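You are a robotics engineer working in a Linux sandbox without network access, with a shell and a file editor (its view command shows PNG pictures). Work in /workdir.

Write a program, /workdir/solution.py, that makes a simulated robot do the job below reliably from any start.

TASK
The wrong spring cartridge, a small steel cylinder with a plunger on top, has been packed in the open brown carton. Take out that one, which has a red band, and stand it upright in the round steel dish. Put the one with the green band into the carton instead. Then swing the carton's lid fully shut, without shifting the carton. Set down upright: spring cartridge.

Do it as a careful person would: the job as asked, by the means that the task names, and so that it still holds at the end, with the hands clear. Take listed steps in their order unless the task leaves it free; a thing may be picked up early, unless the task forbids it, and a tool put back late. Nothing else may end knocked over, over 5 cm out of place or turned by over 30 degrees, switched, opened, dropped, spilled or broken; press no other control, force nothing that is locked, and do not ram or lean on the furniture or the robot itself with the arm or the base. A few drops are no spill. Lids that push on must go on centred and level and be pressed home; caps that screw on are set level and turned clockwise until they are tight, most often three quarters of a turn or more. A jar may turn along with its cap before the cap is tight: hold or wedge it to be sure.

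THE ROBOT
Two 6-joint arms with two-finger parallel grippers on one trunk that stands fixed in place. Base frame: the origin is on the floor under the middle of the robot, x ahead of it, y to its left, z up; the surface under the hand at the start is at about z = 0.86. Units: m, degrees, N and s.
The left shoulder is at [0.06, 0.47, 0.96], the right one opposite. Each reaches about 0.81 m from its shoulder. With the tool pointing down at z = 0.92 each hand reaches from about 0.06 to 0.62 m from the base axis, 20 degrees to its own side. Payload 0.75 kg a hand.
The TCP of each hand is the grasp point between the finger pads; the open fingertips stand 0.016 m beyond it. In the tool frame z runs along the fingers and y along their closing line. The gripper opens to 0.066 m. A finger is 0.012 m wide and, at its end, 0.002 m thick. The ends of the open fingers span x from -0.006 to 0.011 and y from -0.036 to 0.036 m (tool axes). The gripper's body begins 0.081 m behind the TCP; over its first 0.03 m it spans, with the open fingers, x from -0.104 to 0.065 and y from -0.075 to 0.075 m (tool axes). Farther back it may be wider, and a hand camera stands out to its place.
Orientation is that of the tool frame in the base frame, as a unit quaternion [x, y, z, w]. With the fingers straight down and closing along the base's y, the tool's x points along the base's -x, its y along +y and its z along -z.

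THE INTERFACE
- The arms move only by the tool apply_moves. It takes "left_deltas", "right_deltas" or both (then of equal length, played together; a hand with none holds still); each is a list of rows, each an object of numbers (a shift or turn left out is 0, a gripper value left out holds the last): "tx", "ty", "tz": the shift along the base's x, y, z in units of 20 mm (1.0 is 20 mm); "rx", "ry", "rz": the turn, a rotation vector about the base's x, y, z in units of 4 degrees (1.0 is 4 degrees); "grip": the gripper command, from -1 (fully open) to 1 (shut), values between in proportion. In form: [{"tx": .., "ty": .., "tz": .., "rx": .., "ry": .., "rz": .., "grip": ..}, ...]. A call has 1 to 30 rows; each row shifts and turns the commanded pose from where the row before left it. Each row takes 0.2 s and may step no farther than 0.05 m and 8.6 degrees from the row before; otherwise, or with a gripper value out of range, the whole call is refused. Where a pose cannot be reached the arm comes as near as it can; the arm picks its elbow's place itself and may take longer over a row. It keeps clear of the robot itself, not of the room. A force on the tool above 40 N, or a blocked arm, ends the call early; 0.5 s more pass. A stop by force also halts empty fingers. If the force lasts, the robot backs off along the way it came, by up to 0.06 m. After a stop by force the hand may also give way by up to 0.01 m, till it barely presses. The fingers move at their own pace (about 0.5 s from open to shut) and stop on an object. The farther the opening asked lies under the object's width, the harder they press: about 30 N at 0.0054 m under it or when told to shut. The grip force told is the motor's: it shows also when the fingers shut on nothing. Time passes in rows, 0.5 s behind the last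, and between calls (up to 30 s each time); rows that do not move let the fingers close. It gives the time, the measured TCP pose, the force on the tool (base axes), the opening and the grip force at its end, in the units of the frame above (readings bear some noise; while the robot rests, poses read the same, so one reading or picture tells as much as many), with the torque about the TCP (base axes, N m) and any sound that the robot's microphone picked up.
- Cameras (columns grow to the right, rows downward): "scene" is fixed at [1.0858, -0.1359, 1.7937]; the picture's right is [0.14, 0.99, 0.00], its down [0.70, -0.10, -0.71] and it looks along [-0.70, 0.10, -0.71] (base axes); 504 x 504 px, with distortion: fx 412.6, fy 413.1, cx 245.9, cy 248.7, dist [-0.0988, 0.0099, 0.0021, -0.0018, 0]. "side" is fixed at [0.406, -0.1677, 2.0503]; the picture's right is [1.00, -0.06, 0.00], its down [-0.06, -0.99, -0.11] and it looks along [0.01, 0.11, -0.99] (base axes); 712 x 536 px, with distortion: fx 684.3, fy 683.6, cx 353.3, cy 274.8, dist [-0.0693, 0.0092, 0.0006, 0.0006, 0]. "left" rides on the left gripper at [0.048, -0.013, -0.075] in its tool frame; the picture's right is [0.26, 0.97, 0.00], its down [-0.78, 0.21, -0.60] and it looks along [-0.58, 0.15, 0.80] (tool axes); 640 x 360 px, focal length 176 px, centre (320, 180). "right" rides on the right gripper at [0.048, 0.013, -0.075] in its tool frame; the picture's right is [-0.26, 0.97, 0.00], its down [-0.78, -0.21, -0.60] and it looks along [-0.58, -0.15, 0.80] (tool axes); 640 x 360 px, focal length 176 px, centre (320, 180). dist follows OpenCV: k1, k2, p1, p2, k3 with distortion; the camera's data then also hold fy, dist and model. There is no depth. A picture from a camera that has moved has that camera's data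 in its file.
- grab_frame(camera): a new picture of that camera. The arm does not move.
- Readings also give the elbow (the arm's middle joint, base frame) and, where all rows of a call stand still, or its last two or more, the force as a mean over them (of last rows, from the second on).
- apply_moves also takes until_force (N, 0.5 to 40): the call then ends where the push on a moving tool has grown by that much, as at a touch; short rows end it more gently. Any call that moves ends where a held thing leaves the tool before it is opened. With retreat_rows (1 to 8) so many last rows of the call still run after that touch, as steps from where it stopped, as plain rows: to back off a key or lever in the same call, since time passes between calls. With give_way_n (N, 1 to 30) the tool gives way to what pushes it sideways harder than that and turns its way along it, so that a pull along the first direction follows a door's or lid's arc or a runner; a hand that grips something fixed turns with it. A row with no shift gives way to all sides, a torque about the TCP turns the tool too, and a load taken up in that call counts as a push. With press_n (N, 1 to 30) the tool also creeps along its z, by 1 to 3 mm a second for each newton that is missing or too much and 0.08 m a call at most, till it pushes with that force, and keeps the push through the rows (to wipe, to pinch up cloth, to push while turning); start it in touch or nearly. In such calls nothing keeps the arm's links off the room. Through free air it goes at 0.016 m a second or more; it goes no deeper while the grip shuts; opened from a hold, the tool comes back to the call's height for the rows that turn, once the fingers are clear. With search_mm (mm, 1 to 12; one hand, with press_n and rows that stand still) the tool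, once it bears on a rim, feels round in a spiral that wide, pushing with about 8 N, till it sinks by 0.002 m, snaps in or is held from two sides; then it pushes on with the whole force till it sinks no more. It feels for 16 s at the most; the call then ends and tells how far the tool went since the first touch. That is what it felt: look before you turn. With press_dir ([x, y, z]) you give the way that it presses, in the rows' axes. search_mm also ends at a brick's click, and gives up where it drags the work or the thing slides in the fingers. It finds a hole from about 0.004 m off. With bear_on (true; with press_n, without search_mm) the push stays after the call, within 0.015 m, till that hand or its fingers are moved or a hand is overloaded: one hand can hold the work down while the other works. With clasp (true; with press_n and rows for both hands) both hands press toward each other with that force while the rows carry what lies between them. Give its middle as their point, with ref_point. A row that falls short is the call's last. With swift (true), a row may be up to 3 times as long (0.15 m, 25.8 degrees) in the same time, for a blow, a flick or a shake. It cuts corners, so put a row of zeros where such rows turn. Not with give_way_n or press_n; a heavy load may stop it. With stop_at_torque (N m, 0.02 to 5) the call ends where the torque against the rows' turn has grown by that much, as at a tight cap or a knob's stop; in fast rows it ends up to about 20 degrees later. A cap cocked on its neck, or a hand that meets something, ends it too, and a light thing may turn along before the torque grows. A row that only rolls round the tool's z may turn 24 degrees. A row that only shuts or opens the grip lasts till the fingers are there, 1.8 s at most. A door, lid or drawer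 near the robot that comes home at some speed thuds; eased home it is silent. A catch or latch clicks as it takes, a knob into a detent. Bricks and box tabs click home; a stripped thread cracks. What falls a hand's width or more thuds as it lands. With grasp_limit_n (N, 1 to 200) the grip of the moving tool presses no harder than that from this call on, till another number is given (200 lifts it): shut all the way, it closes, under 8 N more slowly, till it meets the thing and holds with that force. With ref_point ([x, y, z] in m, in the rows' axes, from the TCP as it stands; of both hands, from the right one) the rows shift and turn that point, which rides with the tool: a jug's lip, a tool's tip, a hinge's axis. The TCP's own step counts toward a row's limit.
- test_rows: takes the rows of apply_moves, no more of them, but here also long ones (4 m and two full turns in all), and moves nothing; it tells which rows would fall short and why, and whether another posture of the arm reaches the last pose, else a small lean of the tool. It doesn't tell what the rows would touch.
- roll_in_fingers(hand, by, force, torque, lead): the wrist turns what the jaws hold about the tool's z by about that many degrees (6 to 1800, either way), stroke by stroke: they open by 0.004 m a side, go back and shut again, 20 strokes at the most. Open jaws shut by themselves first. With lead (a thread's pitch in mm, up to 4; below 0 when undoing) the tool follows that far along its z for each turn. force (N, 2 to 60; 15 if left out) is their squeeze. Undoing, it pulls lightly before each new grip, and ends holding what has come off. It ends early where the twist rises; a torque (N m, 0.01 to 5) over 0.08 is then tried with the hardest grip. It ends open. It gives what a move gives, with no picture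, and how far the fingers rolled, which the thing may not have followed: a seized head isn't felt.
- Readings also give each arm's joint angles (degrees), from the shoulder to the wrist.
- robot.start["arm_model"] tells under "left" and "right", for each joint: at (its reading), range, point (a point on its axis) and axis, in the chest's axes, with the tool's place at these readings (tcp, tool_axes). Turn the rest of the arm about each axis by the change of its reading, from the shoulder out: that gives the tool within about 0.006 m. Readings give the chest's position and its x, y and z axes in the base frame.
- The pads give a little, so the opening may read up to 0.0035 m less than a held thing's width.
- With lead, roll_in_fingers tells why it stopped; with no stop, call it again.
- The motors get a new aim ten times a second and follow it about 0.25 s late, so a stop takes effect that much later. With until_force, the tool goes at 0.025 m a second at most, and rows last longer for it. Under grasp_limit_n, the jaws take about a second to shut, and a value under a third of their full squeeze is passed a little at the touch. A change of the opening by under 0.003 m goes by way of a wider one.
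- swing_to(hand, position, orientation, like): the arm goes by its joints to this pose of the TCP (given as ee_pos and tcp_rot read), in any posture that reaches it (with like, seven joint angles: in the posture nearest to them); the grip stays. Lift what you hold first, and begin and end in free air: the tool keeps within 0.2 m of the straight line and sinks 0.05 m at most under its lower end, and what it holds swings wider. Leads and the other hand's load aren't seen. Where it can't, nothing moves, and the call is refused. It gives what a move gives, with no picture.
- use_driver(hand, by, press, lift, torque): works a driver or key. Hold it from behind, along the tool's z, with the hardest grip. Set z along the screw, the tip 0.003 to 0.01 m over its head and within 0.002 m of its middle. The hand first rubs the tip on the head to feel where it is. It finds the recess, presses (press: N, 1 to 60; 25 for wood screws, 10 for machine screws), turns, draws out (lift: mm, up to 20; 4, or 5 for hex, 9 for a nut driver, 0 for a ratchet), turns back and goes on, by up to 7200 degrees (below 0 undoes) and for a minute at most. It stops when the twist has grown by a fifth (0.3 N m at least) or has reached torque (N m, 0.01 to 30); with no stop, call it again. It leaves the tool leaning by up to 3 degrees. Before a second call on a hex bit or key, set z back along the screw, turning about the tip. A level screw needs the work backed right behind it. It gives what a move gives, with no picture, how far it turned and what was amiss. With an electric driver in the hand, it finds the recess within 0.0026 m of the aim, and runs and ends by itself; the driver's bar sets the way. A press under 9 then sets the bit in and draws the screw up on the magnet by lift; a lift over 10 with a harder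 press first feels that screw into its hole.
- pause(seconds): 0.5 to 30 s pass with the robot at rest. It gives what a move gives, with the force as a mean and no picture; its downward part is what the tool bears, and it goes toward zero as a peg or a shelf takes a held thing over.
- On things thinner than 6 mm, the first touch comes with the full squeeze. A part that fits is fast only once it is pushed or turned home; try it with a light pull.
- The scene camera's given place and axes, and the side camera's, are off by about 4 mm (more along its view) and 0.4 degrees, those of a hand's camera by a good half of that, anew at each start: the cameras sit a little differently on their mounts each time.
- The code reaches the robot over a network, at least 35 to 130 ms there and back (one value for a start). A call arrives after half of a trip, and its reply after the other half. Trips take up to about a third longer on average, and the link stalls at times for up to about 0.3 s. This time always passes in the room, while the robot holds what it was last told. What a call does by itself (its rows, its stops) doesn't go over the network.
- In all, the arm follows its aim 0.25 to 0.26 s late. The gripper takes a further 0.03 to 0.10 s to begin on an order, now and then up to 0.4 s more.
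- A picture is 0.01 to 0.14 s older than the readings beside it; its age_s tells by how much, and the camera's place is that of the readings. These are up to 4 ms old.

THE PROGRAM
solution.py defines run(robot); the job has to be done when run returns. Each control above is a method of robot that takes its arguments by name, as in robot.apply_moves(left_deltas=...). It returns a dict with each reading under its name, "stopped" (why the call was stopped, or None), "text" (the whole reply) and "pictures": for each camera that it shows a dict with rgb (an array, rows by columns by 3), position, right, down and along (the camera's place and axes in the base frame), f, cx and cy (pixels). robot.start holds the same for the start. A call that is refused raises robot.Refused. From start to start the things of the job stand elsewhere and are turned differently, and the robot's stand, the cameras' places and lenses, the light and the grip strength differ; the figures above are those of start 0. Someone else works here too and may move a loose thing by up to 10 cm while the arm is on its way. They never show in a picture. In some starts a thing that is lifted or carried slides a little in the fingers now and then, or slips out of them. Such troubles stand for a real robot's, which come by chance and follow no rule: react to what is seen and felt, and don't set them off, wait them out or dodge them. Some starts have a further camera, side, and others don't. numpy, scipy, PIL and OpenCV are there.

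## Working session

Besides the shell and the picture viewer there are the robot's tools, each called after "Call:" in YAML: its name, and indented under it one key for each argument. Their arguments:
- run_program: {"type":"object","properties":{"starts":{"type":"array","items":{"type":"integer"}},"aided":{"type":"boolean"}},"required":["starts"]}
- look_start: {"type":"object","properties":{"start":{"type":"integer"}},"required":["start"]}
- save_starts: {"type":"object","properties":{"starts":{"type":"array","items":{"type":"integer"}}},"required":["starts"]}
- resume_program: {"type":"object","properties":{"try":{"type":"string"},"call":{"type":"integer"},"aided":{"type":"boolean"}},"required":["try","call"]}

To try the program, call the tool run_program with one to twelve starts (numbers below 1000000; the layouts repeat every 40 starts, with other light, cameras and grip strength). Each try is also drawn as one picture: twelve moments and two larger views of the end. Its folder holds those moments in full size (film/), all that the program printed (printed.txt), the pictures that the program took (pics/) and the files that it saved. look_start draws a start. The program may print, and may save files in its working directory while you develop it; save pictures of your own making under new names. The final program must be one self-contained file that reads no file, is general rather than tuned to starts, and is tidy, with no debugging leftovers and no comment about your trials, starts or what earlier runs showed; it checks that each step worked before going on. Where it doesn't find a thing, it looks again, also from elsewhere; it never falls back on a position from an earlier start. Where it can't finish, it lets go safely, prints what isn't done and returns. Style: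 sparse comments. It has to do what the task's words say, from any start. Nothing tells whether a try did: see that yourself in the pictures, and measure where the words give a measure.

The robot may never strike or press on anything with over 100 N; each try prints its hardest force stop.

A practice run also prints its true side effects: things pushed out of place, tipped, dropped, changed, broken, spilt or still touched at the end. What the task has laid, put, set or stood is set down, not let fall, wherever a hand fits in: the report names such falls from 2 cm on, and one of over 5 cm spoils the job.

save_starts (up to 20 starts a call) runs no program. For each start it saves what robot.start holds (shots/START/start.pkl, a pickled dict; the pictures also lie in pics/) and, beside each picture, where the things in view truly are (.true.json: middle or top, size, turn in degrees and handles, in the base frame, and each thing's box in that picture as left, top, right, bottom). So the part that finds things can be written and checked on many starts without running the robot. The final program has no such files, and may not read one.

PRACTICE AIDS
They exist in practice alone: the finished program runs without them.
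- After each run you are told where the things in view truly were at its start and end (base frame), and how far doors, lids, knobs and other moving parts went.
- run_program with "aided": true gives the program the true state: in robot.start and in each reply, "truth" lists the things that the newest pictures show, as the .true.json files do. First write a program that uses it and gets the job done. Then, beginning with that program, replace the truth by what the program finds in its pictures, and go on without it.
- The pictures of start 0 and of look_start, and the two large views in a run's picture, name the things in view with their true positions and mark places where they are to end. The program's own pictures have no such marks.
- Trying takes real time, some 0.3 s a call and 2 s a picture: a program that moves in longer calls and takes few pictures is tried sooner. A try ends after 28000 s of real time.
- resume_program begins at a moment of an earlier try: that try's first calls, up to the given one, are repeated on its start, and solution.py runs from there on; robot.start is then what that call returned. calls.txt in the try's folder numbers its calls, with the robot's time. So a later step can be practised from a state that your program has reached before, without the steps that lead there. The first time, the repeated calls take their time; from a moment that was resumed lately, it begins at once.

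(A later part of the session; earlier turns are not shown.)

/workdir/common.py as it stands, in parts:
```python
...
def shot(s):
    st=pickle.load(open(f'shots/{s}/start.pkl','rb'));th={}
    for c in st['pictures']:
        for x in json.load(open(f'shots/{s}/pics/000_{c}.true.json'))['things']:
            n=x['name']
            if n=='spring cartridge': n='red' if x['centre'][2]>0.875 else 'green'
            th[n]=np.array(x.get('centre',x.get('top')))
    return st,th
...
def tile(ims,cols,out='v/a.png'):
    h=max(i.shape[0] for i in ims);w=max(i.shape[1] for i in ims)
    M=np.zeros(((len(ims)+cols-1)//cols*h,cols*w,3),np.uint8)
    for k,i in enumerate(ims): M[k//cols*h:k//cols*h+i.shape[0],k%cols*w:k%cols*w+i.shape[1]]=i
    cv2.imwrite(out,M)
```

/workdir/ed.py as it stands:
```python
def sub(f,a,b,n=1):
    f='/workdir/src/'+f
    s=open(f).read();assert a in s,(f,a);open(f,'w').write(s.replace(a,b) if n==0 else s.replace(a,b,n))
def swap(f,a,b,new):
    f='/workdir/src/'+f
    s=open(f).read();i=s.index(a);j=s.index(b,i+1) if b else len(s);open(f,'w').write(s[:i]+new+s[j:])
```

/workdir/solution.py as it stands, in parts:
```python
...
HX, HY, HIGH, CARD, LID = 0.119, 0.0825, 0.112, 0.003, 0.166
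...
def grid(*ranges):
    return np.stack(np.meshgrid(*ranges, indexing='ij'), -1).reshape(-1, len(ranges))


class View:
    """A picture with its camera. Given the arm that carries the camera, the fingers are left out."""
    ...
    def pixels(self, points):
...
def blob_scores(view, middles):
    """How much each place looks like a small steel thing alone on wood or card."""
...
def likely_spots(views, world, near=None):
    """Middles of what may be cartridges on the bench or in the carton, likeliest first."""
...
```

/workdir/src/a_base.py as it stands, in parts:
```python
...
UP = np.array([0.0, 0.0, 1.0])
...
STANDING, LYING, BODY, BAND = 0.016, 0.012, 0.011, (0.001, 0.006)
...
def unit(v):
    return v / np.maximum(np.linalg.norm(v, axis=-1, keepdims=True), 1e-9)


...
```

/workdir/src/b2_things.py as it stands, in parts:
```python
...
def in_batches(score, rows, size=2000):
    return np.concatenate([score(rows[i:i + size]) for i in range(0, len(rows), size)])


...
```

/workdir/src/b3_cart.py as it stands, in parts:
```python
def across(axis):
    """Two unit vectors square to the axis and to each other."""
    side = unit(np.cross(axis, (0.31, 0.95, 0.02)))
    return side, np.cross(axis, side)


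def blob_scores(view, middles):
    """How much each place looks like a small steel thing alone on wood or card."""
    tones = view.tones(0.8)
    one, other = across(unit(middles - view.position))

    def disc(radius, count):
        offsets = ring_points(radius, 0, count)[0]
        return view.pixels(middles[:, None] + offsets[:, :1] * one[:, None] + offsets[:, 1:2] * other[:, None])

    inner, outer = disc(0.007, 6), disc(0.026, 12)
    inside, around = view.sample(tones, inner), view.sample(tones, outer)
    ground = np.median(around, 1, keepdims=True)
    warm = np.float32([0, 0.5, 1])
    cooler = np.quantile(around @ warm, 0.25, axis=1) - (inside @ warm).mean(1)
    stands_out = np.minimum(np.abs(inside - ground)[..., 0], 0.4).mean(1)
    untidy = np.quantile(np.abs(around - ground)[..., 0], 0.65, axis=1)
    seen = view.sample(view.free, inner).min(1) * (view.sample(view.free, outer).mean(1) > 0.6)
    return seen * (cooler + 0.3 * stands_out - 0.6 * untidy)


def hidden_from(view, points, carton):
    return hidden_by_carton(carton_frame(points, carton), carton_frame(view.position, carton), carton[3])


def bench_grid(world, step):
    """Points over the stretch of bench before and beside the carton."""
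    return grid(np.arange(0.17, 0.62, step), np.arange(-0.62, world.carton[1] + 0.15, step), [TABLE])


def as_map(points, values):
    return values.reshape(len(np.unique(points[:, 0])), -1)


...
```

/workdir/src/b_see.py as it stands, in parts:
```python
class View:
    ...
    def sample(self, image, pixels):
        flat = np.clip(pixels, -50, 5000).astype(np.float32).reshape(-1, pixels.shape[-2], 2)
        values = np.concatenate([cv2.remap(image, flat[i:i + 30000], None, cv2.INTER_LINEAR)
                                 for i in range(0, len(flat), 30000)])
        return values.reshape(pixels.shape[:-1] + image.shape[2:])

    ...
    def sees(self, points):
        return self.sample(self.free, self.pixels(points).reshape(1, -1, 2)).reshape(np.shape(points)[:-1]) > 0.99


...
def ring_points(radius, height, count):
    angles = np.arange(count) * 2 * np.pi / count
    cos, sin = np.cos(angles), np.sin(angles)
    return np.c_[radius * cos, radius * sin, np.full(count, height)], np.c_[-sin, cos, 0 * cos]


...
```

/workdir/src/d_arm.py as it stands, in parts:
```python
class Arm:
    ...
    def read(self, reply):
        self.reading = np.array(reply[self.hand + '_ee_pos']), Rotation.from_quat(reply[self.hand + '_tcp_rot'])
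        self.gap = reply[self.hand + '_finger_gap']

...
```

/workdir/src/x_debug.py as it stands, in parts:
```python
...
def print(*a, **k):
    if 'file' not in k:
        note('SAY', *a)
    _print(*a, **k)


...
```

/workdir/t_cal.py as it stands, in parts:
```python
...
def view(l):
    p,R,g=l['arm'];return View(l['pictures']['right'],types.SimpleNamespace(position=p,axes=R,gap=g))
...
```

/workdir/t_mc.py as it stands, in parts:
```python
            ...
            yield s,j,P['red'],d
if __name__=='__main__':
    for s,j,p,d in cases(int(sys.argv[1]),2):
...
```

```bash
cd /workdir && cat src/e_job.py
```

```text
class Job:
    """The robot with what it knows of the carton, the dish and the cartridges."""

    def __init__(self, robot):
        self.robot = robot
        self.right, self.left = Arm(robot, 'right'), Arm(robot, 'left')
        self.cameras = [name for name in ('scene', 'side') if name in robot.start['pictures']]
        self.carton, self.dish = np.array([FAR, FAR, 0, 110]), np.array([FAR, FAR])
        # Among the shunned poses are those of grasps and placings that went wrong.
        self.views, self.bare, self.parts, self.shunned = [], [], {}, []
        # The arm at work, the cartridge being dealt with, and those lifted but not yet set down.
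        self.arm, self.colour, self.lifted, self.last_aim = self.right, None, set(), None

    def bystanders(self):
        return [part.middle for colour, part in self.parts.items() if colour != self.colour]

    def vessel_at(self, point, margin=0.0):
        if np.linalg.norm(point[:2] - self.dish) < DISH_RADIUS:
            return 'dish'
        return 'carton' if (np.abs(carton_frame(point, self.carton)[:2]) - (HX, HY) < margin).all() else None

    def resting_at(self, point, height=STANDING):
        point = np.r_[point[:2], TABLE]
        return point + (height + {'carton': CARD, 'dish': DISH_FLOOR, None: 0}[self.vessel_at(point)]) * UP

    # Moving

    def thread(self, arm, path):
        """Go from pose to pose, the more exactly the less room there is."""
        rooms = rate(arm, path, self, enough=2 * ROOM) if len(path) else []
        done, height = 0, arm.pose[2] + 0.001
        for i, room in enumerate(rooms):
            if i == len(path) - 1 or rooms[max(i - 1, 0):i + 2].min() < 1.5 * ROOM:
                if i > done:
                    arm.follow(path[done:i + 1])
                arm.reach(path[i], np.clip(0.35 * room, 0.003, 0.008))
                off = arm.position - path[i, :3]
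                if max(np.hypot(*off[:2]), off[2]) > 0.008 and path[-1, 2] < height:
                    raise Setback('the hand is held up')
                done = i + 1

    def travel(self, arm, goal):
        """Rise clear of everything and go to the goal, the other arm being at home."""
        if arm is not self.arm:
            self.rest()
            self.arm = arm
        self.thread(arm, way_out(arm, arm.pose, self)[1:])
        path = route(arm, goal, self)[1:]
        stretch, left = (np.linalg.norm(path[:, :2] - point[:2], axis=1) for point in (SHOULDER[arm.hand], goal))
        path[:, 2] += SAG * stretch ** 2 * np.minimum(left / 0.15, 1)
        arm.follow(path)
        arm.settle()
        if goal is not arm.home:
            arm.reach(goal, 0.006, 3)

    def rest(self):
        if not np.allclose(self.arm.pose, self.arm.home):
            self.travel(self.arm, self.arm.home)
        return True

    def viewpoint(self, arm, spot, slant=42, swerve=0, farther=0.0):
        """Rating and pose for a slanted look at the spot, which shows a band and avoids the glare from level steel."""
        anchor = SIGHT + farther * UP

        def cost(rows):
            rays = tool_axes(rows[:, 3:]) @ (anchor - CAMERA)
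            foot, eyes = carton_frame(spot - 0.04 * UP, self.carton), carton_frame(spot - rays, self.carton)
            return (0.012 * hidden_by_carton(foot, eyes, self.carton[3])
                    + 1.5e-4 * np.abs(np.degrees(np.arccos(-unit(rays)[:, 2])) - slant)
                    + np.abs(rows[:, 3:] - (bearing(arm.hand, spot) + swerve, 20, 0)) @ (3e-5, 2e-5, 1e-4))

        return roomiest(arm, self, trials(arm, [spot], LEANS, TILTS), anchor, cost)

    # Looking

    def fixed_views(self):
        return [View(self.robot.grab_frame(camera=name)['pictures'][name]) for name in self.cameras]

    def overviews(self):
        """Sets of pictures of the bench: the last survey's, then new ones with the hand elsewhere each time."""
        yield self.views
        arm = self.right if self.arm.load is None else self.arm
        for x, y in ((0.3, -0.5), (0.42, -0.3), (0.3, -0.1), (0.5, -0.1)):
            rating, pose = self.viewpoint(arm, np.array([x, y, TABLE]), 10, farther=0.17)
            if rating > 0:
                self.travel(arm, pose)
                yield self.fixed_views()
                yield [arm.look()]

    def survey(self):
        """Find the carton, the dish and the bare places afresh, as anything may have been moved."""
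        if self.arm.load is None:
            self.rest()
        self.views = self.fixed_views()
        carton_fit = dish_fit = 0.4
        for views in self.overviews():
            if carton_fit < 0.6:
                carton_fit, self.carton = max((carton_fit, self.carton), find_carton(views), key=first)
            if dish_fit < 0.6:
                dish_fit, self.dish = max((dish_fit, self.dish), find_dish(views), key=first)
            if min(carton_fit, dish_fit) >= 0.6:
                break
        if min(carton_fit, dish_fit) == 0.4:
            raise Failed("the carton or the dish can't be found")
        if self.arm.load is None:
            self.bare = bare_spots(self.views, self)

    def sight_vessel(self, arm, view, point, wide):
        """Correct the hand's pose and the vessel's place by the edges of the vessel at this point. False if unseen."""
        vessel = self.vessel_at(point, 0.06 * wide)
        spread = np.array(WIDE if wide else NARROW)
        if vessel == 'carton':
            edges, place = carton_edges(view, self.carton), self.carton
        elif vessel == 'dish':
            points, directions = dish_edges(90)
            edges, place = (points + np.r_[self.dish, TABLE], directions), self.dish
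            spread[3:] *= (0.3, 0.3, 0.01)
        else:
            return False
        if self.vessel_at(point) is None:
            # From beside it, the carton shows too little to tell more than its own place.
            spread[2:] *= 0.01
        shift, twist, fit = fit_hand(view, edges, spread)
        if fit < 0.5 or np.linalg.norm(shift) > 0.035 or Rotation.from_matrix(twist @ arm.twist).magnitude() > 0.24:
            return False
        arm.correct(view, shift, twist)
        place[:2] -= shift[:2]
        return True

    def sight_part(self, view, middle, axes, within, least):
        """The cartridge that rests near this place, or None. Its colour is None where the band doesn't show."""
        middle, axis, fit, redness = fit_cartridge(view, middle, axes, within)
        if fit < least or not view.sees(middle[None])[0]:
            return None
        upright = axis[2] > 0.7
        # From afar the floor tells its distance best, from close by its size does.
        ray = middle - view.position
        doubt = (0.15 * np.linalg.norm(ray) * ray[2]) ** 2
        too_low = self.resting_at(middle, STANDING if upright else LYING)[2] - middle[2]
        return SimpleNamespace(middle=middle + ray * too_low / ray[2] * doubt / (doubt + 0.003 ** 2), fit=fit,
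                               upright=upright, axis=UP if upright else unit(unit(axis * (1, 1, 0)) - 0.09 * UP),
                               colour='red' if redness > 0.06 else 'green' if redness < -0.06 else None)

    def guesses(self):
        if self.colour in self.parts:
            yield self.parts[self.colour].middle
        elif self.colour == 'red':
            yield self.resting_at(self.carton)
        for views in self.overviews():
            yield from likely_spots(views, self)
            yield from (self.resting_at(place) for place in (self.dish, self.carton))

    def inspect(self, guess, swerve, farther):
        """What may be cartridges round this place, going by a look from nearby, best fit first."""
        for arm in (self.right, self.left):
            rating, pose = self.viewpoint(arm, guess, swerve=swerve, farther=farther)
            if rating > 0:
                break
        else:
            return []
        self.travel(arm, pose)
        view = arm.look()
        self.sight_vessel(arm, view, guess, True)
        spots = [guess] + likely_spots([view], self, guess)
        if np.linalg.norm(guess[:2] - self.dish) < 0.1:
            spots += list(ring_points(0.035, 0, 7)[0][:, :2] + self.dish)
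        found = []
        for spot in spots:
            part = self.sight_part(view, self.resting_at(spot), RESTING, 0.02, 0.29)
            if part is not None and part.colour == self.colour and part.fit > 0.5:
                return [part]
            found += [part] * (part is not None)
        return sorted(found, key=lambda part: -part.fit)

    def locate(self, colour):
        """Inspect the likely places in turn, and anything doubtful from other sides, till the cartridge is seen."""
        self.colour, tried = colour, []
        for guess in self.guesses():
            visits = sum(np.linalg.norm(guess - place) < 0.03 for place in tried)
            tried.append(guess)
            for swerve, farther in ((0, 0), (-70, -0.06), (70, -0.06), (120, -0.03))[visits:] if visits < 3 else []:
                seen = self.inspect(guess, swerve, farther)
                self.parts.update({part.colour: part for part in seen[::-1] if part.colour and part.fit > 0.4})
                seen = [part for part in seen
                        if all(np.linalg.norm(part.middle - other) > 0.02 for other in self.bystanders())]
                if not seen:
                    break
                if seen[0].fit > 0.4 and seen[0].colour == colour or seen[0].fit > 0.5:
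                    self.parts[colour] = seen[0]
                    return seen[0]
                guess = seen[0].middle
        raise Failed(f"the {colour} cartridge can't be found")

    # Picking and placing. An aim is 'dish' or 'carton', or on the way there 'stand' or 'lay' on the bench.

    def targets(self, aim):
        """Where the cartridge's middle may go, and a cost of trial poses there."""
        if aim in ('stand', 'lay'):
            spots = np.array(self.bare) + (STANDING if aim == 'stand' else LYING) * UP
            return spots, lambda rows: 0.03 * np.abs(farthest_shoulder(rows[:, :3]) - 0.5)
        centre = self.resting_at(self.carton if aim == 'carton' else self.dish)
        spots = centre + grid((-0.02, 0, 0.02), (-0.02, 0, 0.02), [0])

        def cost(rows):
            off = np.linalg.norm(rows[:, :3] - centre, axis=1)
            return 0.2 * off + np.maximum(off - 0.025, 0)
        return spots, cost

    def drop_pose(self, arm, aim):
        spots, place_cost = self.targets(aim)
        held = stance(arm.load.axis)
        lean = held - 95 * np.sign(held) if aim == 'lay' else held

        def cost(rows):
            total = place_cost(rows) + SLANT_COST * np.abs(rows[:, 4] - lean)
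            if aim == 'lay':
                regrasp = np.c_[rows[:, :4], np.full(len(rows), -46 * np.sign(held)), rows[:, 5]]
                total += 0.5 * (ROOM - rate(arm, anchored(regrasp, arm.load.middle), self))
            return total

        rows = trials(arm, spots, np.clip(lean + np.array([-8, 0, 8]), -50, 50))
        play = 0.005 * (aim in ('dish', 'carton'))
        return roomiest(arm, self, rows, arm.load.middle, cost, (play, play, 0, 5, 2, 0))

    def shortfall(self, arm, aim, hold):
        """How much room will be lacking at the aim, as a function of the stance in which the cartridge is held."""
        if aim == 'lay':
            return lambda stances: 0
        spots, cost = self.targets(aim)
        rows = trials(arm, spots)
        rooms = rate(arm, anchored(rows, PINCH) + (0, 0, hold, 0, 0, 0), self) - cost(rows)
        lack = ROOM - rooms.reshape(-1, len(LEANS)).max(0)
        return lambda stances: (lack + SLANT_COST * np.abs(stances[:, None] - LEANS)).min(1)

    def grasp_pose(self, arm, part, hold, shortfall):
        spot = part.middle + hold * UP

        def cost(rows):
            axes = tool_axes(rows[:, 3:])
            held = part.axis @ axes
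            skew = np.degrees(np.arcsin(np.abs(held[:, 1])))
            off = np.abs(np.einsum('ij,ijk->ik', rows[:, :3] - spot, axes))
            return (shortfall(stance(held)) + np.interp(skew, (0, 14, 26, 90), (0, 0.004, 0.013, 0.2))
                    + off @ (3, 0.6, 3) + 2 * np.maximum(off[:, 1] - 0.007, 0) + np.abs(rows[:, 4:]) @ (4e-5, 6e-5))

        rows = trials(arm, [spot], LEANS, (-24, *TILTS, 24))
        return roomiest(arm, self, rows, PINCH - 0.004 * UP * (not part.upright), cost, (0.002, 0.002, 0, 5, 2, 3))

    def choose(self, part, vessel):
        """The arm, its grasp planner and the directest aim that leave room enough, or None."""
        detours = ['stand'] if part.upright else ['stand', 'lay']
        options = []
        for aim, hold in itertools.product([vessel] + detours * bool(self.bare), HOLDS[:1 + part.upright]):
            repeated = aim == self.last_aim == detours[-1]
            for arm in (self.right, self.left):
                plan = partial(self.grasp_pose, arm, part, hold, self.shortfall(arm, aim, hold))
                options.append((plan()[0] - 0.004 * (hold > 0) - 0.035 * repeated, arm, plan, aim))
                if options[-1][0] > 0.007:
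                    break
            if max(options, key=first)[0] > -0.002:
                break
        rating, *choice = max(options, key=first)
        return choice if rating > -0.03 else None

    def lower(self, arm, plan, sight, lowest):
        """Bring the hand down toward the planned pose in stages, shifting its way by what each look shows.

        sight gives a landmark and the point of the tool frame that is to keep to it. Returns the pose as shifted.
        """
        self.travel(arm, way_out(arm, plan()[1], self)[-1])
        target = sight(arm.look(), TOP)
        path = way_out(arm, plan()[1], self)
        self.shunned.append(path[0].copy())
        self.travel(arm, path[-1])
        level, axes = len(path), tool_axes(path[0, 3:])
        for stop in (6, 3, lowest, lowest, lowest):
            self.thread(arm, path[stop:max(level, stop + 1)][::-1])
            level = stop
            seen = sight(arm.look(), level)
            change = (seen[0] - target[0]) - axes @ (seen[1] - target[1])
            path[:, :3] += change
            if np.linalg.norm(change) > 0.015 + max(rate(arm, path[:level + 1], self).min(), 0):
                raise Setback('things are not where they were seen')
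            target = seen
            if stop == lowest and (lowest or np.linalg.norm(arm.position - path[0, :3]) < 0.0025):
                break
            if stop == lowest:
                arm.reach(path[0], 0.002)
        return path[0]

    def pick(self, part, arm, plan, aim):
        def sight(view, level):
            self.sight_vessel(arm, view, part.middle, level == TOP)
            seen = self.sight_part(view, part.middle, [part.axis], 0.03 if level == TOP else 0.014, 0.32)
            if seen is None and level <= 3:
                raise Setback('the cartridge is out of sight')
            if seen is not None and seen.colour not in (self.colour, None):
                self.parts[seen.colour] = seen
                raise Setback('this is the other cartridge')
            if seen is not None:
                # Where it seems to float or to be sunk, the hand is lower or higher than was thought.
                part.middle, part.axis = self.resting_at(seen.middle, STANDING if seen.upright else LYING), seen.axis
                arm.shift = arm.shift + part.middle - seen.middle
            return part.middle, PINCH

        arm.grip(OPEN)
        self.lower(arm, plan, sight, 0)
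        arm.grip(0)
        if not 0.009 < arm.gap < 0.031:
            arm.grip(OPEN)
            raise Setback('the fingers missed the cartridge')
        arm.load = SimpleNamespace(middle=(part.middle - arm.position) @ arm.axes * (1, 0, 1),
                                   axis=unit(part.axis @ arm.axes * (1, 0, 1)), aim=aim)
        self.lifted.add(self.colour)
        self.shunned.pop()

    def sight_load(self, arm, view):
        """Update how the cartridge sits in the fingers, in which it may have slid, even till they hold its head."""
        load = arm.load
        if arm.gap < 0.017:
            load.middle = PINCH - 0.004 * UP - np.mean(SHAPE[3][1:]) * load.axis
            return
        best = 0.4
        for slide in (0, 0.008, 0.016):
            guess = arm.position + arm.axes @ load.middle - slide * UP
            middle, axis, fit, _ = fit_cartridge(view, guess, [arm.axes @ load.axis], 0.006, 0.003)
            middle, axis = (middle - arm.position) @ arm.axes, axis @ arm.axes
            if fit > best and middle[2] - SHAPE[1][2] * abs(axis[2]) < TIP[2] + 0.003:
                best, seen = fit + 0.03, (middle, unit(axis * (1, 0, 1)))
            if best > 0.6:
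                break
        if best > 0.4:
            load.middle, load.axis = seen

    def put(self, aim):
        """Set the held cartridge down at the aim or, where there is no room for that, on the bench."""
        arm, options = self.arm, []
        for aim in [aim] + ['stand', 'lay'] * bool(self.bare):
            options.append((self.drop_pose(arm, aim)[0], aim))
            if options[-1][0] > -0.003:
                break
        rating, aim = max(options, key=first)
        if rating < -0.025:
            raise Failed('there is no place to set the cartridge down')

        def sight(view, level):
            landmark = self.targets(aim)[0].mean(0)
            if aim in ('dish', 'carton'):
                seen = any(self.sight_vessel(arm, view, landmark, wide) for wide in sorted({level == TOP, level > 1}))
                # From higher up, a hand that leans far doesn't have the dish in view.
                if not seen and 1 < level <= (TOP if aim == 'carton' else 3):
                    raise Setback(f'the {aim} is not where it was')
            self.sight_load(arm, view)
            return self.targets(aim)[0].mean(0), arm.load.middle

        try:
            pose = self.lower(arm, partial(self.drop_pose, arm, aim), sight, 1)
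            arm.reach(pose + (0, 0, 0.01, 0, 0, 0), 0.006, 1)
            if not arm.touch_down(pose[2], 2):
                raise Setback('the cartridge found no floor')
        finally:
            self.parts[self.colour].middle = self.resting_at(arm.position)
        self.last_aim, self.shunned = aim, []
        arm.release()
        self.lifted.discard(self.colour)

    def deliver(self, colour, vessel):
        """Bring the cartridge nearer to standing in the vessel. True once it is seen there, and was set down."""
        self.survey()
        if self.arm.load is None:
            if 'green' not in self.parts:
                self.locate('green')
            part = self.locate(colour)
            there = part.upright and self.vessel_at(part.middle) == vessel
            choice = None if there and colour not in self.lifted else self.choose(part, vessel)
            if choice is None and not there:
                raise Failed(f"no hand can get at the {colour} cartridge")
            if choice is None:
                return True
            self.pick(part, *choice)
        self.put(self.arm.load.aim)
        return False

    def let_go(self):
        if self.arm.load is not None:
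            self.put('stand' if self.bare else 'dish')
        return True

    # The lid

    def on_lid(self, x, along, angle):
        return lid_point(x, along, angle, CARD) @ turn('z', self.carton[2]).T + (*self.carton[:2], TABLE)

    def swing_lid(self):
        """Push the lid over from behind with the left fingertips, till it is nearly shut."""
        arm = self.left
        arm.grip(0)
        angles = np.linspace(self.carton[3] + 15, 14, 24)
        tips = self.on_lid(-0.06, np.interp(angles, (14, 70), (0.1, 0.135)), angles)
        turns = np.c_[np.full(24, self.carton[2] - 63), np.clip(angles - 65, 46, 80), np.zeros(24)]
        path = anchored(np.c_[tips, turns], TIP)
        self.travel(arm, path[0] + (0, 0.02, 0.06, 0, 0, 0))
        self.thread(arm, path[:1])
        arm.follow(path, step=0.008)
        self.carton[3] = 4
        arm.follow([path[-1] + (0, 0.03, 0.08, 0, 0, 0)])

    def press_lid(self):
        """Press the lid's front edge home with the right fingertips. True if it was felt to stop."""
        arm = self.right
        arm.grip(0)
        rows = trials(arm, [self.on_lid(-0.02, LID - 0.015, 0) + 0.04 * UP])
        pose = roomiest(arm, self, rows, TIP, lambda rows: 2e-4 * np.abs(rows[:, 4]))[1]
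        self.travel(arm, pose)
        home = arm.touch_down(pose[2] - 0.038, 3)
        arm.reach(pose, 0.01)
        return home

    def sight_lid(self):
        """Take the lid's angle from afar if it stands open, else from a look at the carton's front."""
        arm = self.right
        pose = roomiest(arm, self, trials(arm, [self.on_lid(-0.03, LID, 0)]), SIGHT - 0.04 * UP,
                        lambda rows: np.abs(rows[:, 3:5] - (75, 40)) @ (1e-4, 4e-4))[1]
        self.travel(arm, pose)
        fit, self.carton[3] = open_lid(self.fixed_views()[:1], self.carton)
        if fit < 0.58:
            view = arm.look()
            fits = {lid: fit_hand(view, carton_edges(view, (*self.carton[:3], lid)), WIDE)[2] for lid in (0, 3, 7, 12)}
            self.carton[3] = max(fits, key=fits.get)
            if not self.sight_vessel(arm, view, self.resting_at(self.carton), True):
                raise Setback('the carton looks otherwise than it should')

    def shut_lid(self):
        """Bring the lid nearer to shut. True once it is felt and seen to be."""
        if self.carton[3] > 15:
            self.survey()
            self.swing_lid()
            self.sight_lid()
        if self.carton[3] > 15:
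            return False
        home = self.press_lid()
        self.sight_lid()
        return home and self.carton[3] == 0


def persist(step, tries):
    """Repeat a step till it reports that it is done. False if it can't be."""
    for _ in range(tries):
        try:
            if step():
                return True
        except Setback as setback:
            print(f'Trying again: {setback}.')
        except Failed as failure:
            print(f'Giving up: {failure}.')
            break
    return False


def run(robot):
    job = Job(robot)
    steps = [('stand the red cartridge in the dish', lambda: job.deliver('red', 'dish'), 30),
             ('stand the green cartridge in the carton', lambda: job.deliver('green', 'carton'), 30),
             ('check that the red one still stands in the dish', lambda: job.deliver('red', 'dish'), 8),
             ('shut the lid', job.shut_lid, 4)]
    while steps and persist(*steps[0][1:]):
        steps.pop(0)
    persist(job.let_go, 3)
    persist(job.rest, 3)
    print('Not done: ' + '; '.join(step[0] for step in steps) + '.' if steps else 'Done.')
```

```bash
cd /workdir && cat > t_m620.py <<'E'
import cv2,glob,numpy as np,sys
d=sys.argv[1]
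fs=sorted(glob.glob(f'runs/{d}/pics/*right.png'))
ims=[]
for f in fs:
    im=cv2.resize(cv2.imread(f),(320,180),interpolation=cv2.INTER_AREA)
    cv2.putText(im,f.split('/')[-1][:3],(5,20),0,0.7,(0,0,255),2); ims.append(im)
while len(ims)%6: ims.append(0*ims[0])
cv2.imwrite('v/a.png',np.vstack([np.hstack(ims[i:i+6]) for i in range(0,len(ims),6)]))
E
python t_m620.py 037_start620
```

```text
(no output)
```

View /workdir/v/a.png

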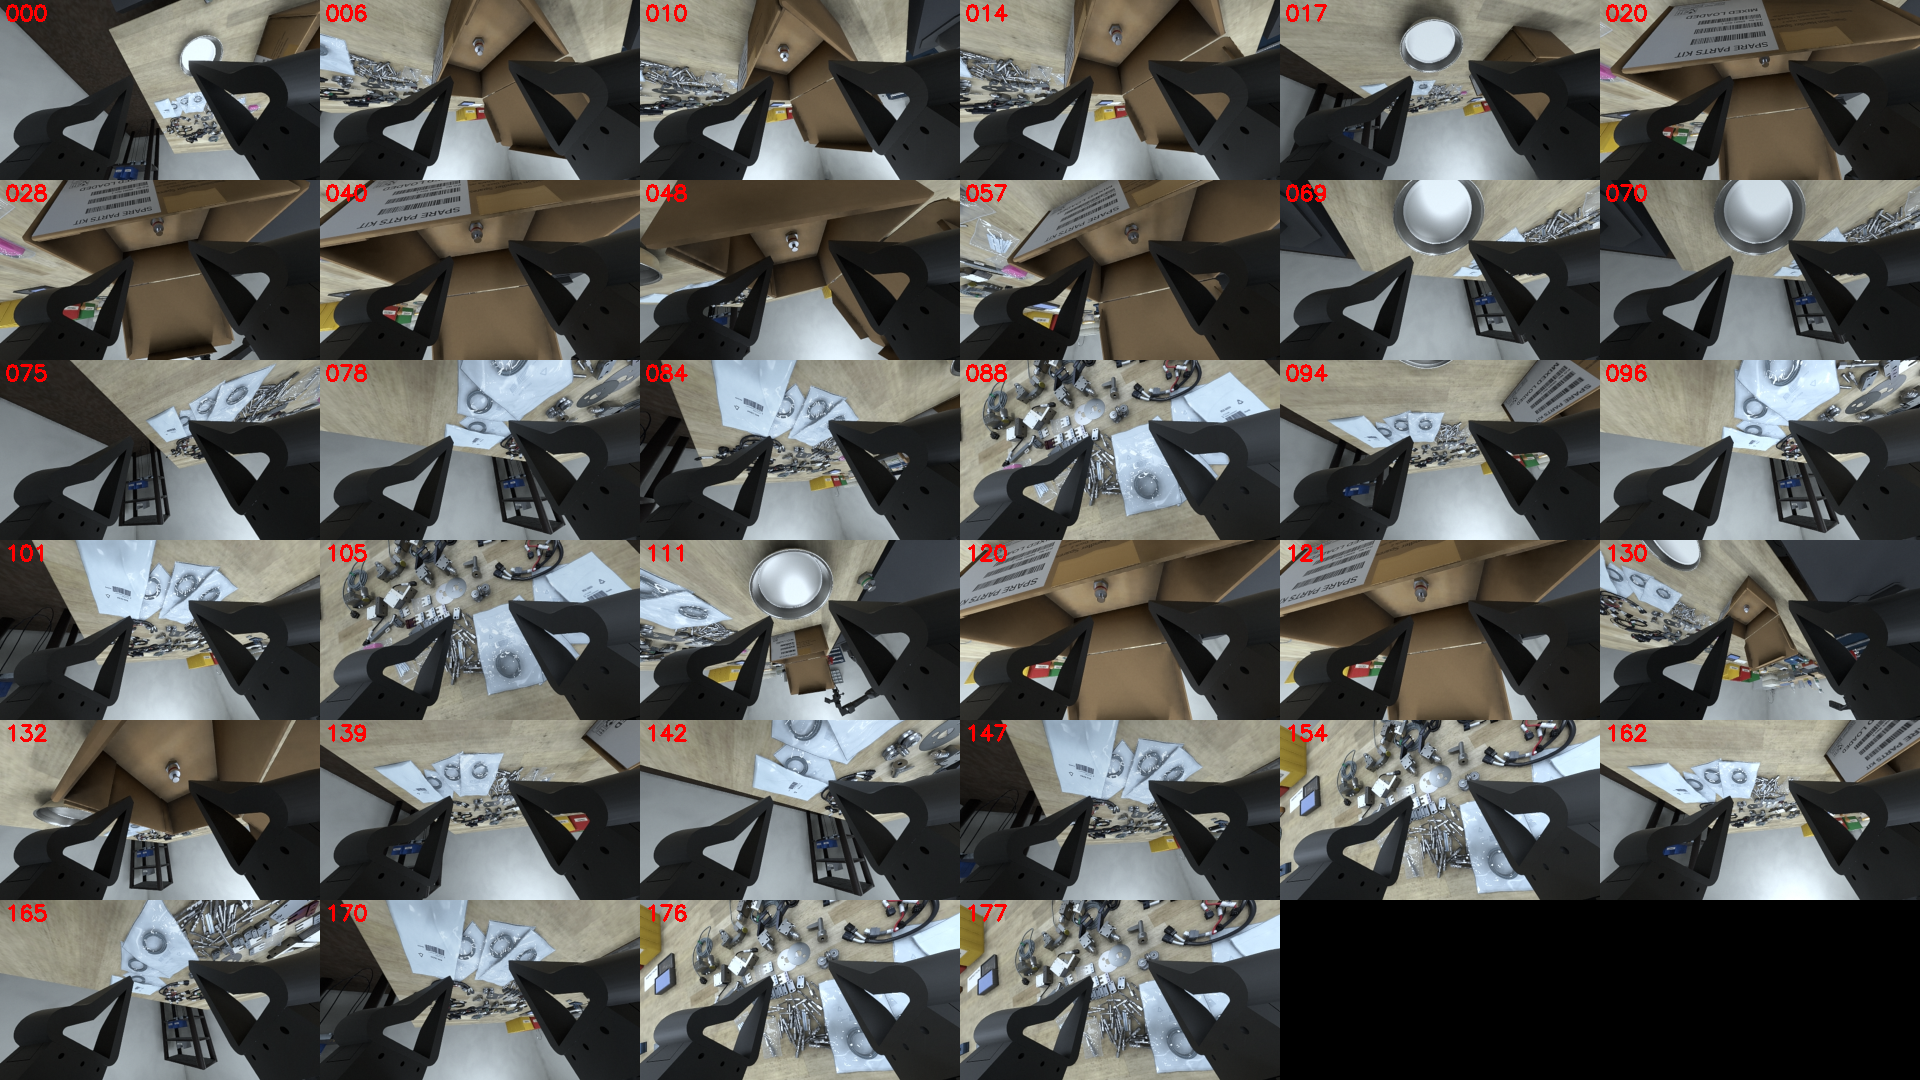

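```bash
cd /workdir && cat common.py; cat t_blob.py | head -50; ls shots | wc -l; cat > t_620.py <<'E'
import sys,json,cv2,numpy as np
import solution as S
from types import SimpleNamespace
def load(f):
    d=json.load(open(f.replace('.png','.json')))
    d['rgb']=cv2.imread(f)[...,::-1]
    return d
D='runs/037_start620/pics/'
print(json.load(open(D+'001_scene.json')))
vs=[S.View(load(D+n)) for n in ('001_scene.png','002_side.png')]
true=np.array([0.232,-0.312,0.876])
out=[]
for v in vs:
    g=S.grid(true[0]+np.arange(-0.016,0.017,0.004),true[1]+np.arange(-0.016,0.017,0.004),[0.876])
    s=S.blob_scores(v,g); print(s.max(),g[s.argmax()])
    p=v.pixels(true[None])[0].astype(int)
    im=(v.rgb[p[1]-40:p[1]+40,p[0]-40:p[0]+40,::-1]*255).astype(np.uint8)
    out.append(cv2.resize(im,(560,560),interpolation=cv2.INTER_CUBIC))
cv2.imwrite('v/a.png',np.hstack(out))
w=SimpleNamespace(carton=np.array([0.45,-0.05,0,110]),dish=np.array([0.395,-0.351]))
print(S.likely_spots(vs,w))
E
python t_620.py
```

```text
import glob,pickle,json,types,time,sys,os
exec(''.join(open(f).read() for f in sorted(glob.glob('/workdir/src/[a-e]*.py'))))
np.set_printoptions(precision=2,suppress=True,linewidth=170)
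def shot(s):
    st=pickle.load(open(f'shots/{s}/start.pkl','rb'));th={}
    for c in st['pictures']:
        for x in json.load(open(f'shots/{s}/pics/000_{c}.true.json'))['things']:
            n=x['name']
            if n=='spring cartridge': n='red' if x['centre'][2]>0.875 else 'green'
            th[n]=np.array(x.get('centre',x.get('top')))
    return st,th
def hview(l,h='right'):
    p,R,g=l['arm'];return View(l['pictures'][h],types.SimpleNamespace(position=p,axes=R,gap=g))
def draw(v,pts,scale=2,crop=None,gamma=0.8):
    im=(v.rgb**gamma*255*(0.6+0.4*v.free[...,None])).astype(np.uint8)[...,::-1]
    o=np.zeros(2)
    if crop is not None:
        c,r=crop;o=np.array(c).round().astype(int)-r
        im=cv2.copyMakeBorder(im,400,400,400,400,0)[o[1]+400:o[1]+400+2*r,o[0]+400:o[0]+400+2*r]
    im=cv2.resize(im,None,fx=scale,fy=scale,interpolation=cv2.INTER_CUBIC)
    for P,col in zip(pts,((0,255,255),(255,0,255),(0,255,0))):
        for p in v.pixels(np.reshape(P,(-1,3))):
            if np.abs(p).max()<5000: cv2.circle(im,tuple(((p-o+0.5)*scale-0.5).round().astype(int).tolist()),1,col,-1)
    return im
def tile(ims,cols,out='v/a.png'):
    h=max(i.shape[0] for i in ims);w=max(i.shape[1] for i in ims)
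    M=np.zeros(((len(ims)+cols-1)//cols*h,cols*w,3),np.uint8)
    for k,i in enumerate(ims): M[k//cols*h:k//cols*h+i.shape[0],k%cols*w:k%cols*w+i.shape[1]]=i
    cv2.imwrite(out,M)
from common import *
for s in range(int(sys.argv[1]),40,int(sys.argv[2])):
    st,th=shot(s);o=[s];t=time.time()
    V=[View(st['pictures'][c]) for c in('scene','side')]
    for vs in(V[:1],V):
        c,f=find_carton(vs,near=np.r_[th['parts carton'][:2],0,110]);c[3]=110;d,g=find_dish(vs)
        S=likely_spots(vs,{'carton':c,'dish':d})
        name=lambda p:'G' if np.linalg.norm(p[:2]-th['green'][:2])<0.025 else 'R' if np.linalg.norm(p[:2]-th['red'][:2])<0.025 else '?'
        o+=['| dish',int(np.linalg.norm(d-th['dish'][:2])*1000),round(g,2),' '.join('%s%.2f'%(name(p),q) for p,q in S)]
    print(*o)
60
{'position': [1.1348, -0.0637, 1.6595], 'right': [0.0608, 0.9982, 0.0], 'down': [0.5744, -0.035, -0.8178], 'along': [-0.8163, 0.0497, -0.5755], 'f': 396.8, 'cx': 245.9, 'cy': 248.7, 'fy': 397.2, 'dist': [-0.0988, 0.0099, 0.0021, -0.0018, 0], 'model': 'radial', 'age_s': 0.084}
-0.0773038 [ 0.216 -0.308  0.876]
0.12797803 [ 0.24  -0.312  0.876]
[array([ 0.446, -0.048,  0.876]), array([ 0.418, -0.036,  0.876]), array([ 0.474, -0.036,  0.876])]
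```

View /workdir/v/a.png

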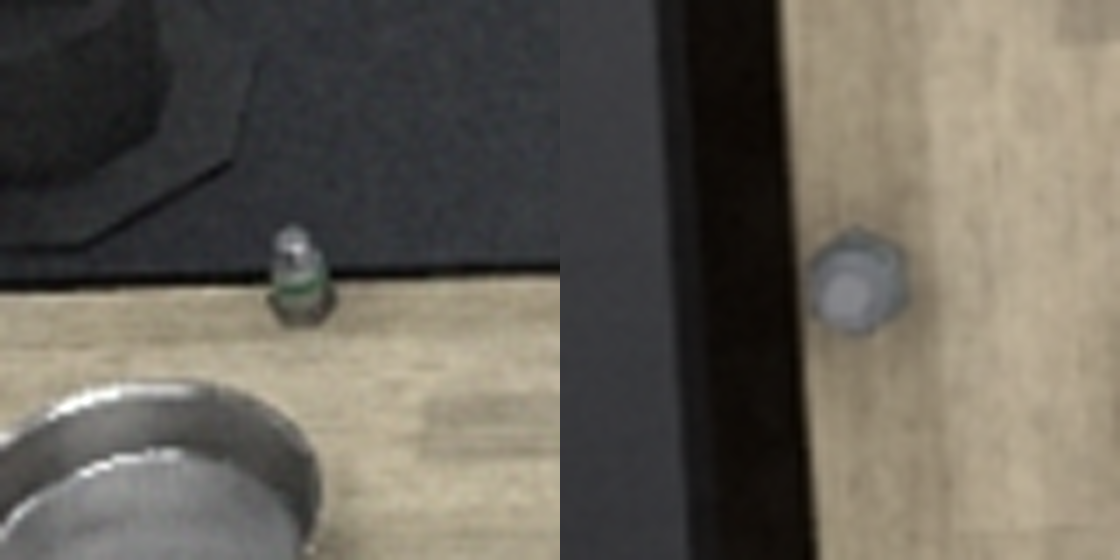

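```bash
cd /workdir && nproc && cp solution.py old/solution_v31_final.py && ls shots | tr '\n' ' ' && ls runs | wc -l && cat ed.py && cat > t_rank.py <<'E'
from common import *
from multiprocessing import Pool
def load(f):
    d=json.load(open(f.replace('.png','.json')));d['rgb']=cv2.imread(f)[...,::-1];return d
TH={s:shot(s)[1] for s in range(40)}
def cases():
    seen=set();out=[]
    for d in sorted(glob.glob('runs/*_start*'))+sorted(glob.glob('shots/*')):
        try: s=int(d.split('start')[-1].split('/')[-1])
        except: continue
        if s in seen or not os.path.exists(d+'/pics/000_scene.png'): continue
        seen.add(s);out.append((s,d))
    return out
def one(a):
    s,d=a;th=TH[s%40]
    V=[View(load(f)) for f in (d+'/pics/000_scene.png',d+'/pics/000_side.png') if os.path.exists(f)]
    w=SimpleNamespace(carton=np.r_[th['parts carton'][:2],0,110],dish=th['dish'][:2])
    name=lambda p:'G' if np.linalg.norm(p[:2]-th['green'][:2])<0.025 else 'R' if np.linalg.norm(p[:2]-th['red'][:2])<0.025 else 'c' if (abs(p[:2]-w.carton[:2])<(HX,HY)).all() else '?'
    return s,len(V),[''.join(name(p) for p in likely_spots(vs,w)) for vs in (V[:1],V)],th['green'][:2]-w.carton[:2]
if __name__=='__main__':
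    cv2.setNumThreads(1)
    R=Pool(4).map(one,cases())
    import collections
    print(len(R),collections.Counter(r[1] for r in R))
    for k in (0,1):
        print(collections.Counter(r[2][k] for r in R).most_common())
    for r in sorted(R,key=lambda r:r[0]%40):
        if not all('G' in x for x in r[2]): print(r[0],r[0]%40,r[1],r[2],r[3])
E
time OMP_NUM_THREADS=1 python t_rank.py
```

```text
2
0 1 10 1010 11 12 122 13 136215 14 14133 15 16 163 17 18 19 2 20 204 2051 21 22 23 24 245 247256 25 25174 26 27 28 286 29 3 30 3092 31 32 327 33 34 35 358297 36 368 37 38 39 4 40 409 469338 5 580379 6 7 8 81 9 131
def sub(f,a,b,n=1):
    f='/workdir/src/'+f
    s=open(f).read();assert a in s,(f,a);open(f,'w').write(s.replace(a,b) if n==0 else s.replace(a,b,n))
def swap(f,a,b,new):
    f='/workdir/src/'+f
    s=open(f).read();i=s.index(a);j=s.index(b,i+1) if b else len(s);open(f,'w').write(s[:i]+new+s[j:])
127 Counter({2: 127})
[('RG?', 57), ('RGR', 22), ('RG', 21), ('RGG', 5), ('RGc', 4), ('R?', 3), ('R?G', 3), ('cGc', 2), ('R?R', 2), ('GR', 2), ('R??', 1), ('Gcc', 1), ('?GR', 1), ('Rc?', 1), ('RR?', 1), ('Gc?', 1)]
[('RGc', 74), ('RG?', 19), ('RGR', 14), ('RG', 13), ('Rcc', 2), ('RRG', 2), ('GRc', 1), ('RcG', 1), ('RGG', 1)]
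161 1 2 ['R?', 'RRG'] [-0.21 -0.26]
601 1 2 ['Rc?', 'RcG'] [-0.21 -0.26]
123 3 2 ['R?R', 'RGc'] [-0.22 -0.1 ]
603 3 2 ['R?', 'RGc'] [-0.22 -0.1 ]
469338 18 2 ['R?R', 'RGR'] [-0.2  -0.16]
20 20 2 ['R??', 'Rcc'] [-0.22 -0.26]
620 20 2 ['RR?', 'Rcc'] [-0.22 -0.26]
22 22 2 ['R?', 'RG?'] [-0.21 -0.21]
real	0m28.370s
user	0m47.474s
sys	0m7.493s
```

```bash
cd /workdir && cp -r src old/src_v31_check && diff -r old/src_v31 src && echo same; grep -n "def blob_scores" src/*; python - <<'E'
from ed import *
import glob
f=[x for x in glob.glob('src/*.py') if 'def blob_scores' in open(x).read()][0].split('/')[-1]
swap(f,'def blob_scores','def hidden_from','''def blob_scores(view, middles):
    """How much each place looks like a small steel thing alone on wood or card, or at the bench's near edge."""
    tones, warm = view.tones(0.8), np.float32([0, 0.5, 1])
    one, other = across(unit(middles - view.position))

    def disc(radius, count):
        offsets = ring_points(radius, 0, count)[0]
        return middles[:, None] + offsets[:, :1] * one[:, None] + offsets[:, 1:2] * other[:, None]

    def at(points):
        return view.sample(tones, view.pixels(points))

    def against(around):
        ground = np.median(around, 1, keepdims=True)
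        cooler = np.quantile(around @ warm, 0.25, axis=1) - (inside @ warm).mean(1)
        stands_out = np.minimum(np.abs(inside - ground)[..., 0], 0.4).mean(1)
        return cooler + 0.3 * stands_out - 0.6 * np.quantile(np.abs(around - ground)[..., 0], 0.65, axis=1)

    def unlike(a, b):
        return np.abs((a - b) @ warm) + 0.3 * np.minimum(np.abs(a - b)[..., 0], 0.6)

    inner, outer = disc(0.007, 6), disc(0.026, 12)
    inside, left, right = (at(inner + (0, y, 0)) for y in (0, 0.026, -0.026))
    # At the edge it has wood on one side only, and shows as a break in the edge's line.
    inland = ring_points(0.035, -STANDING, 12)[0][np.arange(-2, 3)]
    breaks = (np.minimum(unlike(inside, left), unlike(inside, right)) - unlike(left, right)).mean(1)
    at_edge = np.minimum(against(at(middles[:, None] + inland)), breaks)
    seen = view.sees(inner).all(1) & (view.sees(outer).mean(1) > 0.6)
    return seen * np.maximum(against(at(outer)), at_edge)


''')
E
time OMP_NUM_THREADS=1 python t_rank.py
```

```text
same
src/b3_cart.py:7:def blob_scores(view, middles):multiprocessing.pool.RemoteTraceback: 
"""
Traceback (most recent call last):
  File "/workdir/t_rank.py", line 19, in one
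    return s,len(V),[''.join(name(p) for p in likely_spots(vs,w)) for vs in (V[:1],V)],th['green'][:2]-w.carton[:2]
                                              ~~~~~~~~~~~~^^^^^^
  File "<string>", line 292, in likely_spots
  File "<string>", line 136, in in_batches
  File "<string>", line 292, in <lambda>
  File "<string>", line 267, in blob_scores
  File "<string>", line 460, in sees
  File "<string>", line 431, in sample
cv2.error: OpenCV(4.12.0) /io/opencv/modules/imgproc/src/imgwarp.cpp:1713: error: (-215:Assertion failed) dst.cols < SHRT_MAX && dst.rows < SHRT_MAX && src.cols < SHRT_MAX && src.rows < SHRT_MAX in function 'remap'

"""

The above exception was the direct cause of the following exception:

Traceback (most recent call last):
  File "/workdir/t_rank.py", line 22, in <module>
    R=Pool(4).map(one,cases())
cv2.error: OpenCV(4.12.0) /io/opencv/modules/imgproc/src/imgwarp.cpp:1713: error: (-215:Assertion failed) dst.cols < SHRT_MAX && dst.rows < SHRT_MAX && src.cols < SHRT_MAX && src.rows < SHRT_MAX in function 'remap'


real	0m1.541s
user	0m2.056s
sys	0m0.475s
```

```bash
cd /workdir && python - <<'E'
from ed import *
f='b3_cart.py'
sub(f,'''    def at(points):
        return view.sample(tones, view.pixels(points))
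''','''    def at(points, image=tones):
        return view.sample(image, view.pixels(points))
''')
sub(f,"seen = view.sees(inner).all(1) & (view.sees(outer).mean(1) > 0.6)","seen = at(inner, view.free).min(1) * (at(outer, view.free).mean(1) > 0.6)")
E
time OMP_NUM_THREADS=1 python t_rank.py
cat > t_map3.py <<'E'
from t_rank import *
C=dict(cases());ims=[]
for s in map(int,sys.argv[1:]):
    d=C[s];th=TH[s%40]
    w=SimpleNamespace(carton=np.r_[th['parts carton'][:2],0,110],dish=th['dish'][:2])
    for c in('scene','side'):
        v=View(load(f'{d}/pics/000_{c}.png'))
        m=bench_grid(w,0.004)+STANDING*UP
        sc=in_batches(lambda r:blob_scores(v,r),m,10000)
        near=np.linalg.norm(m[:,:2]-th['green'][:2],axis=1)<0.02
        print(s,c,'green %.2f'%sc[near].max(),'other strip %.2f'%sc[(m[:,0]<w.carton[0]-HX-0.02)&(np.linalg.norm(m[:,:2]-th['green'][:2],axis=1)>0.04)].max())
        M=as_map(m,sc);im=cv2.applyColorMap(np.uint8(np.clip(M/0.25,0,1)*255),cv2.COLORMAP_JET)
        rgb=as_map(m,sc)[...,None]*0+(v.sample(v.rgb,v.pixels(m[:,None]))[:,0]*255).reshape(M.shape+(3,))[...,::-1]
        ims+=[cv2.resize(np.uint8(rgb),None,fx=2,fy=2),cv2.resize(im,None,fx=2,fy=2)]
tile(ims,4)
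E
python t_map3.py 620 601 603 22 469338
```

```text
127 Counter({2: 127})
[('RG?', 55), ('RGR', 27), ('RG', 10), ('RGG', 10), ('RGc', 7), ('R?G', 3), ('R??', 3), ('GR?', 3), ('cGc', 2), ('cGR', 1), ('Gcc', 1), ('RRG', 1), ('?GR', 1), ('GR', 1), ('GRG', 1), ('Gc?', 1)]
[('RGc', 73), ('RG?', 25), ('RGR', 18), ('RG', 7), ('RGG', 3), ('GRc', 1)]
161 1 2 ['R??', 'RGR'] [-0.21 -0.26]
123 3 2 ['R??', 'RGc'] [-0.22 -0.1 ]
22 22 2 ['R??', 'RG?'] [-0.21 -0.21]
620 scene green 0.18 other strip 0.05
620 side green 0.24 other strip 0.03
601 scene green 0.18 other strip 0.12
601 side green 0.27 other strip 0.02
603 scene green 0.25 other strip 0.02
603 side green 0.26 other strip 0.07
22 scene green 0.07 other strip 0.15
22 side green 0.26 other strip 0.11
469338 scene green 0.22 other strip 0.07
469338 side green 0.27 other strip 0.03
real	0m43.013s
user	1m15.433s
sys	0m8.911s
```

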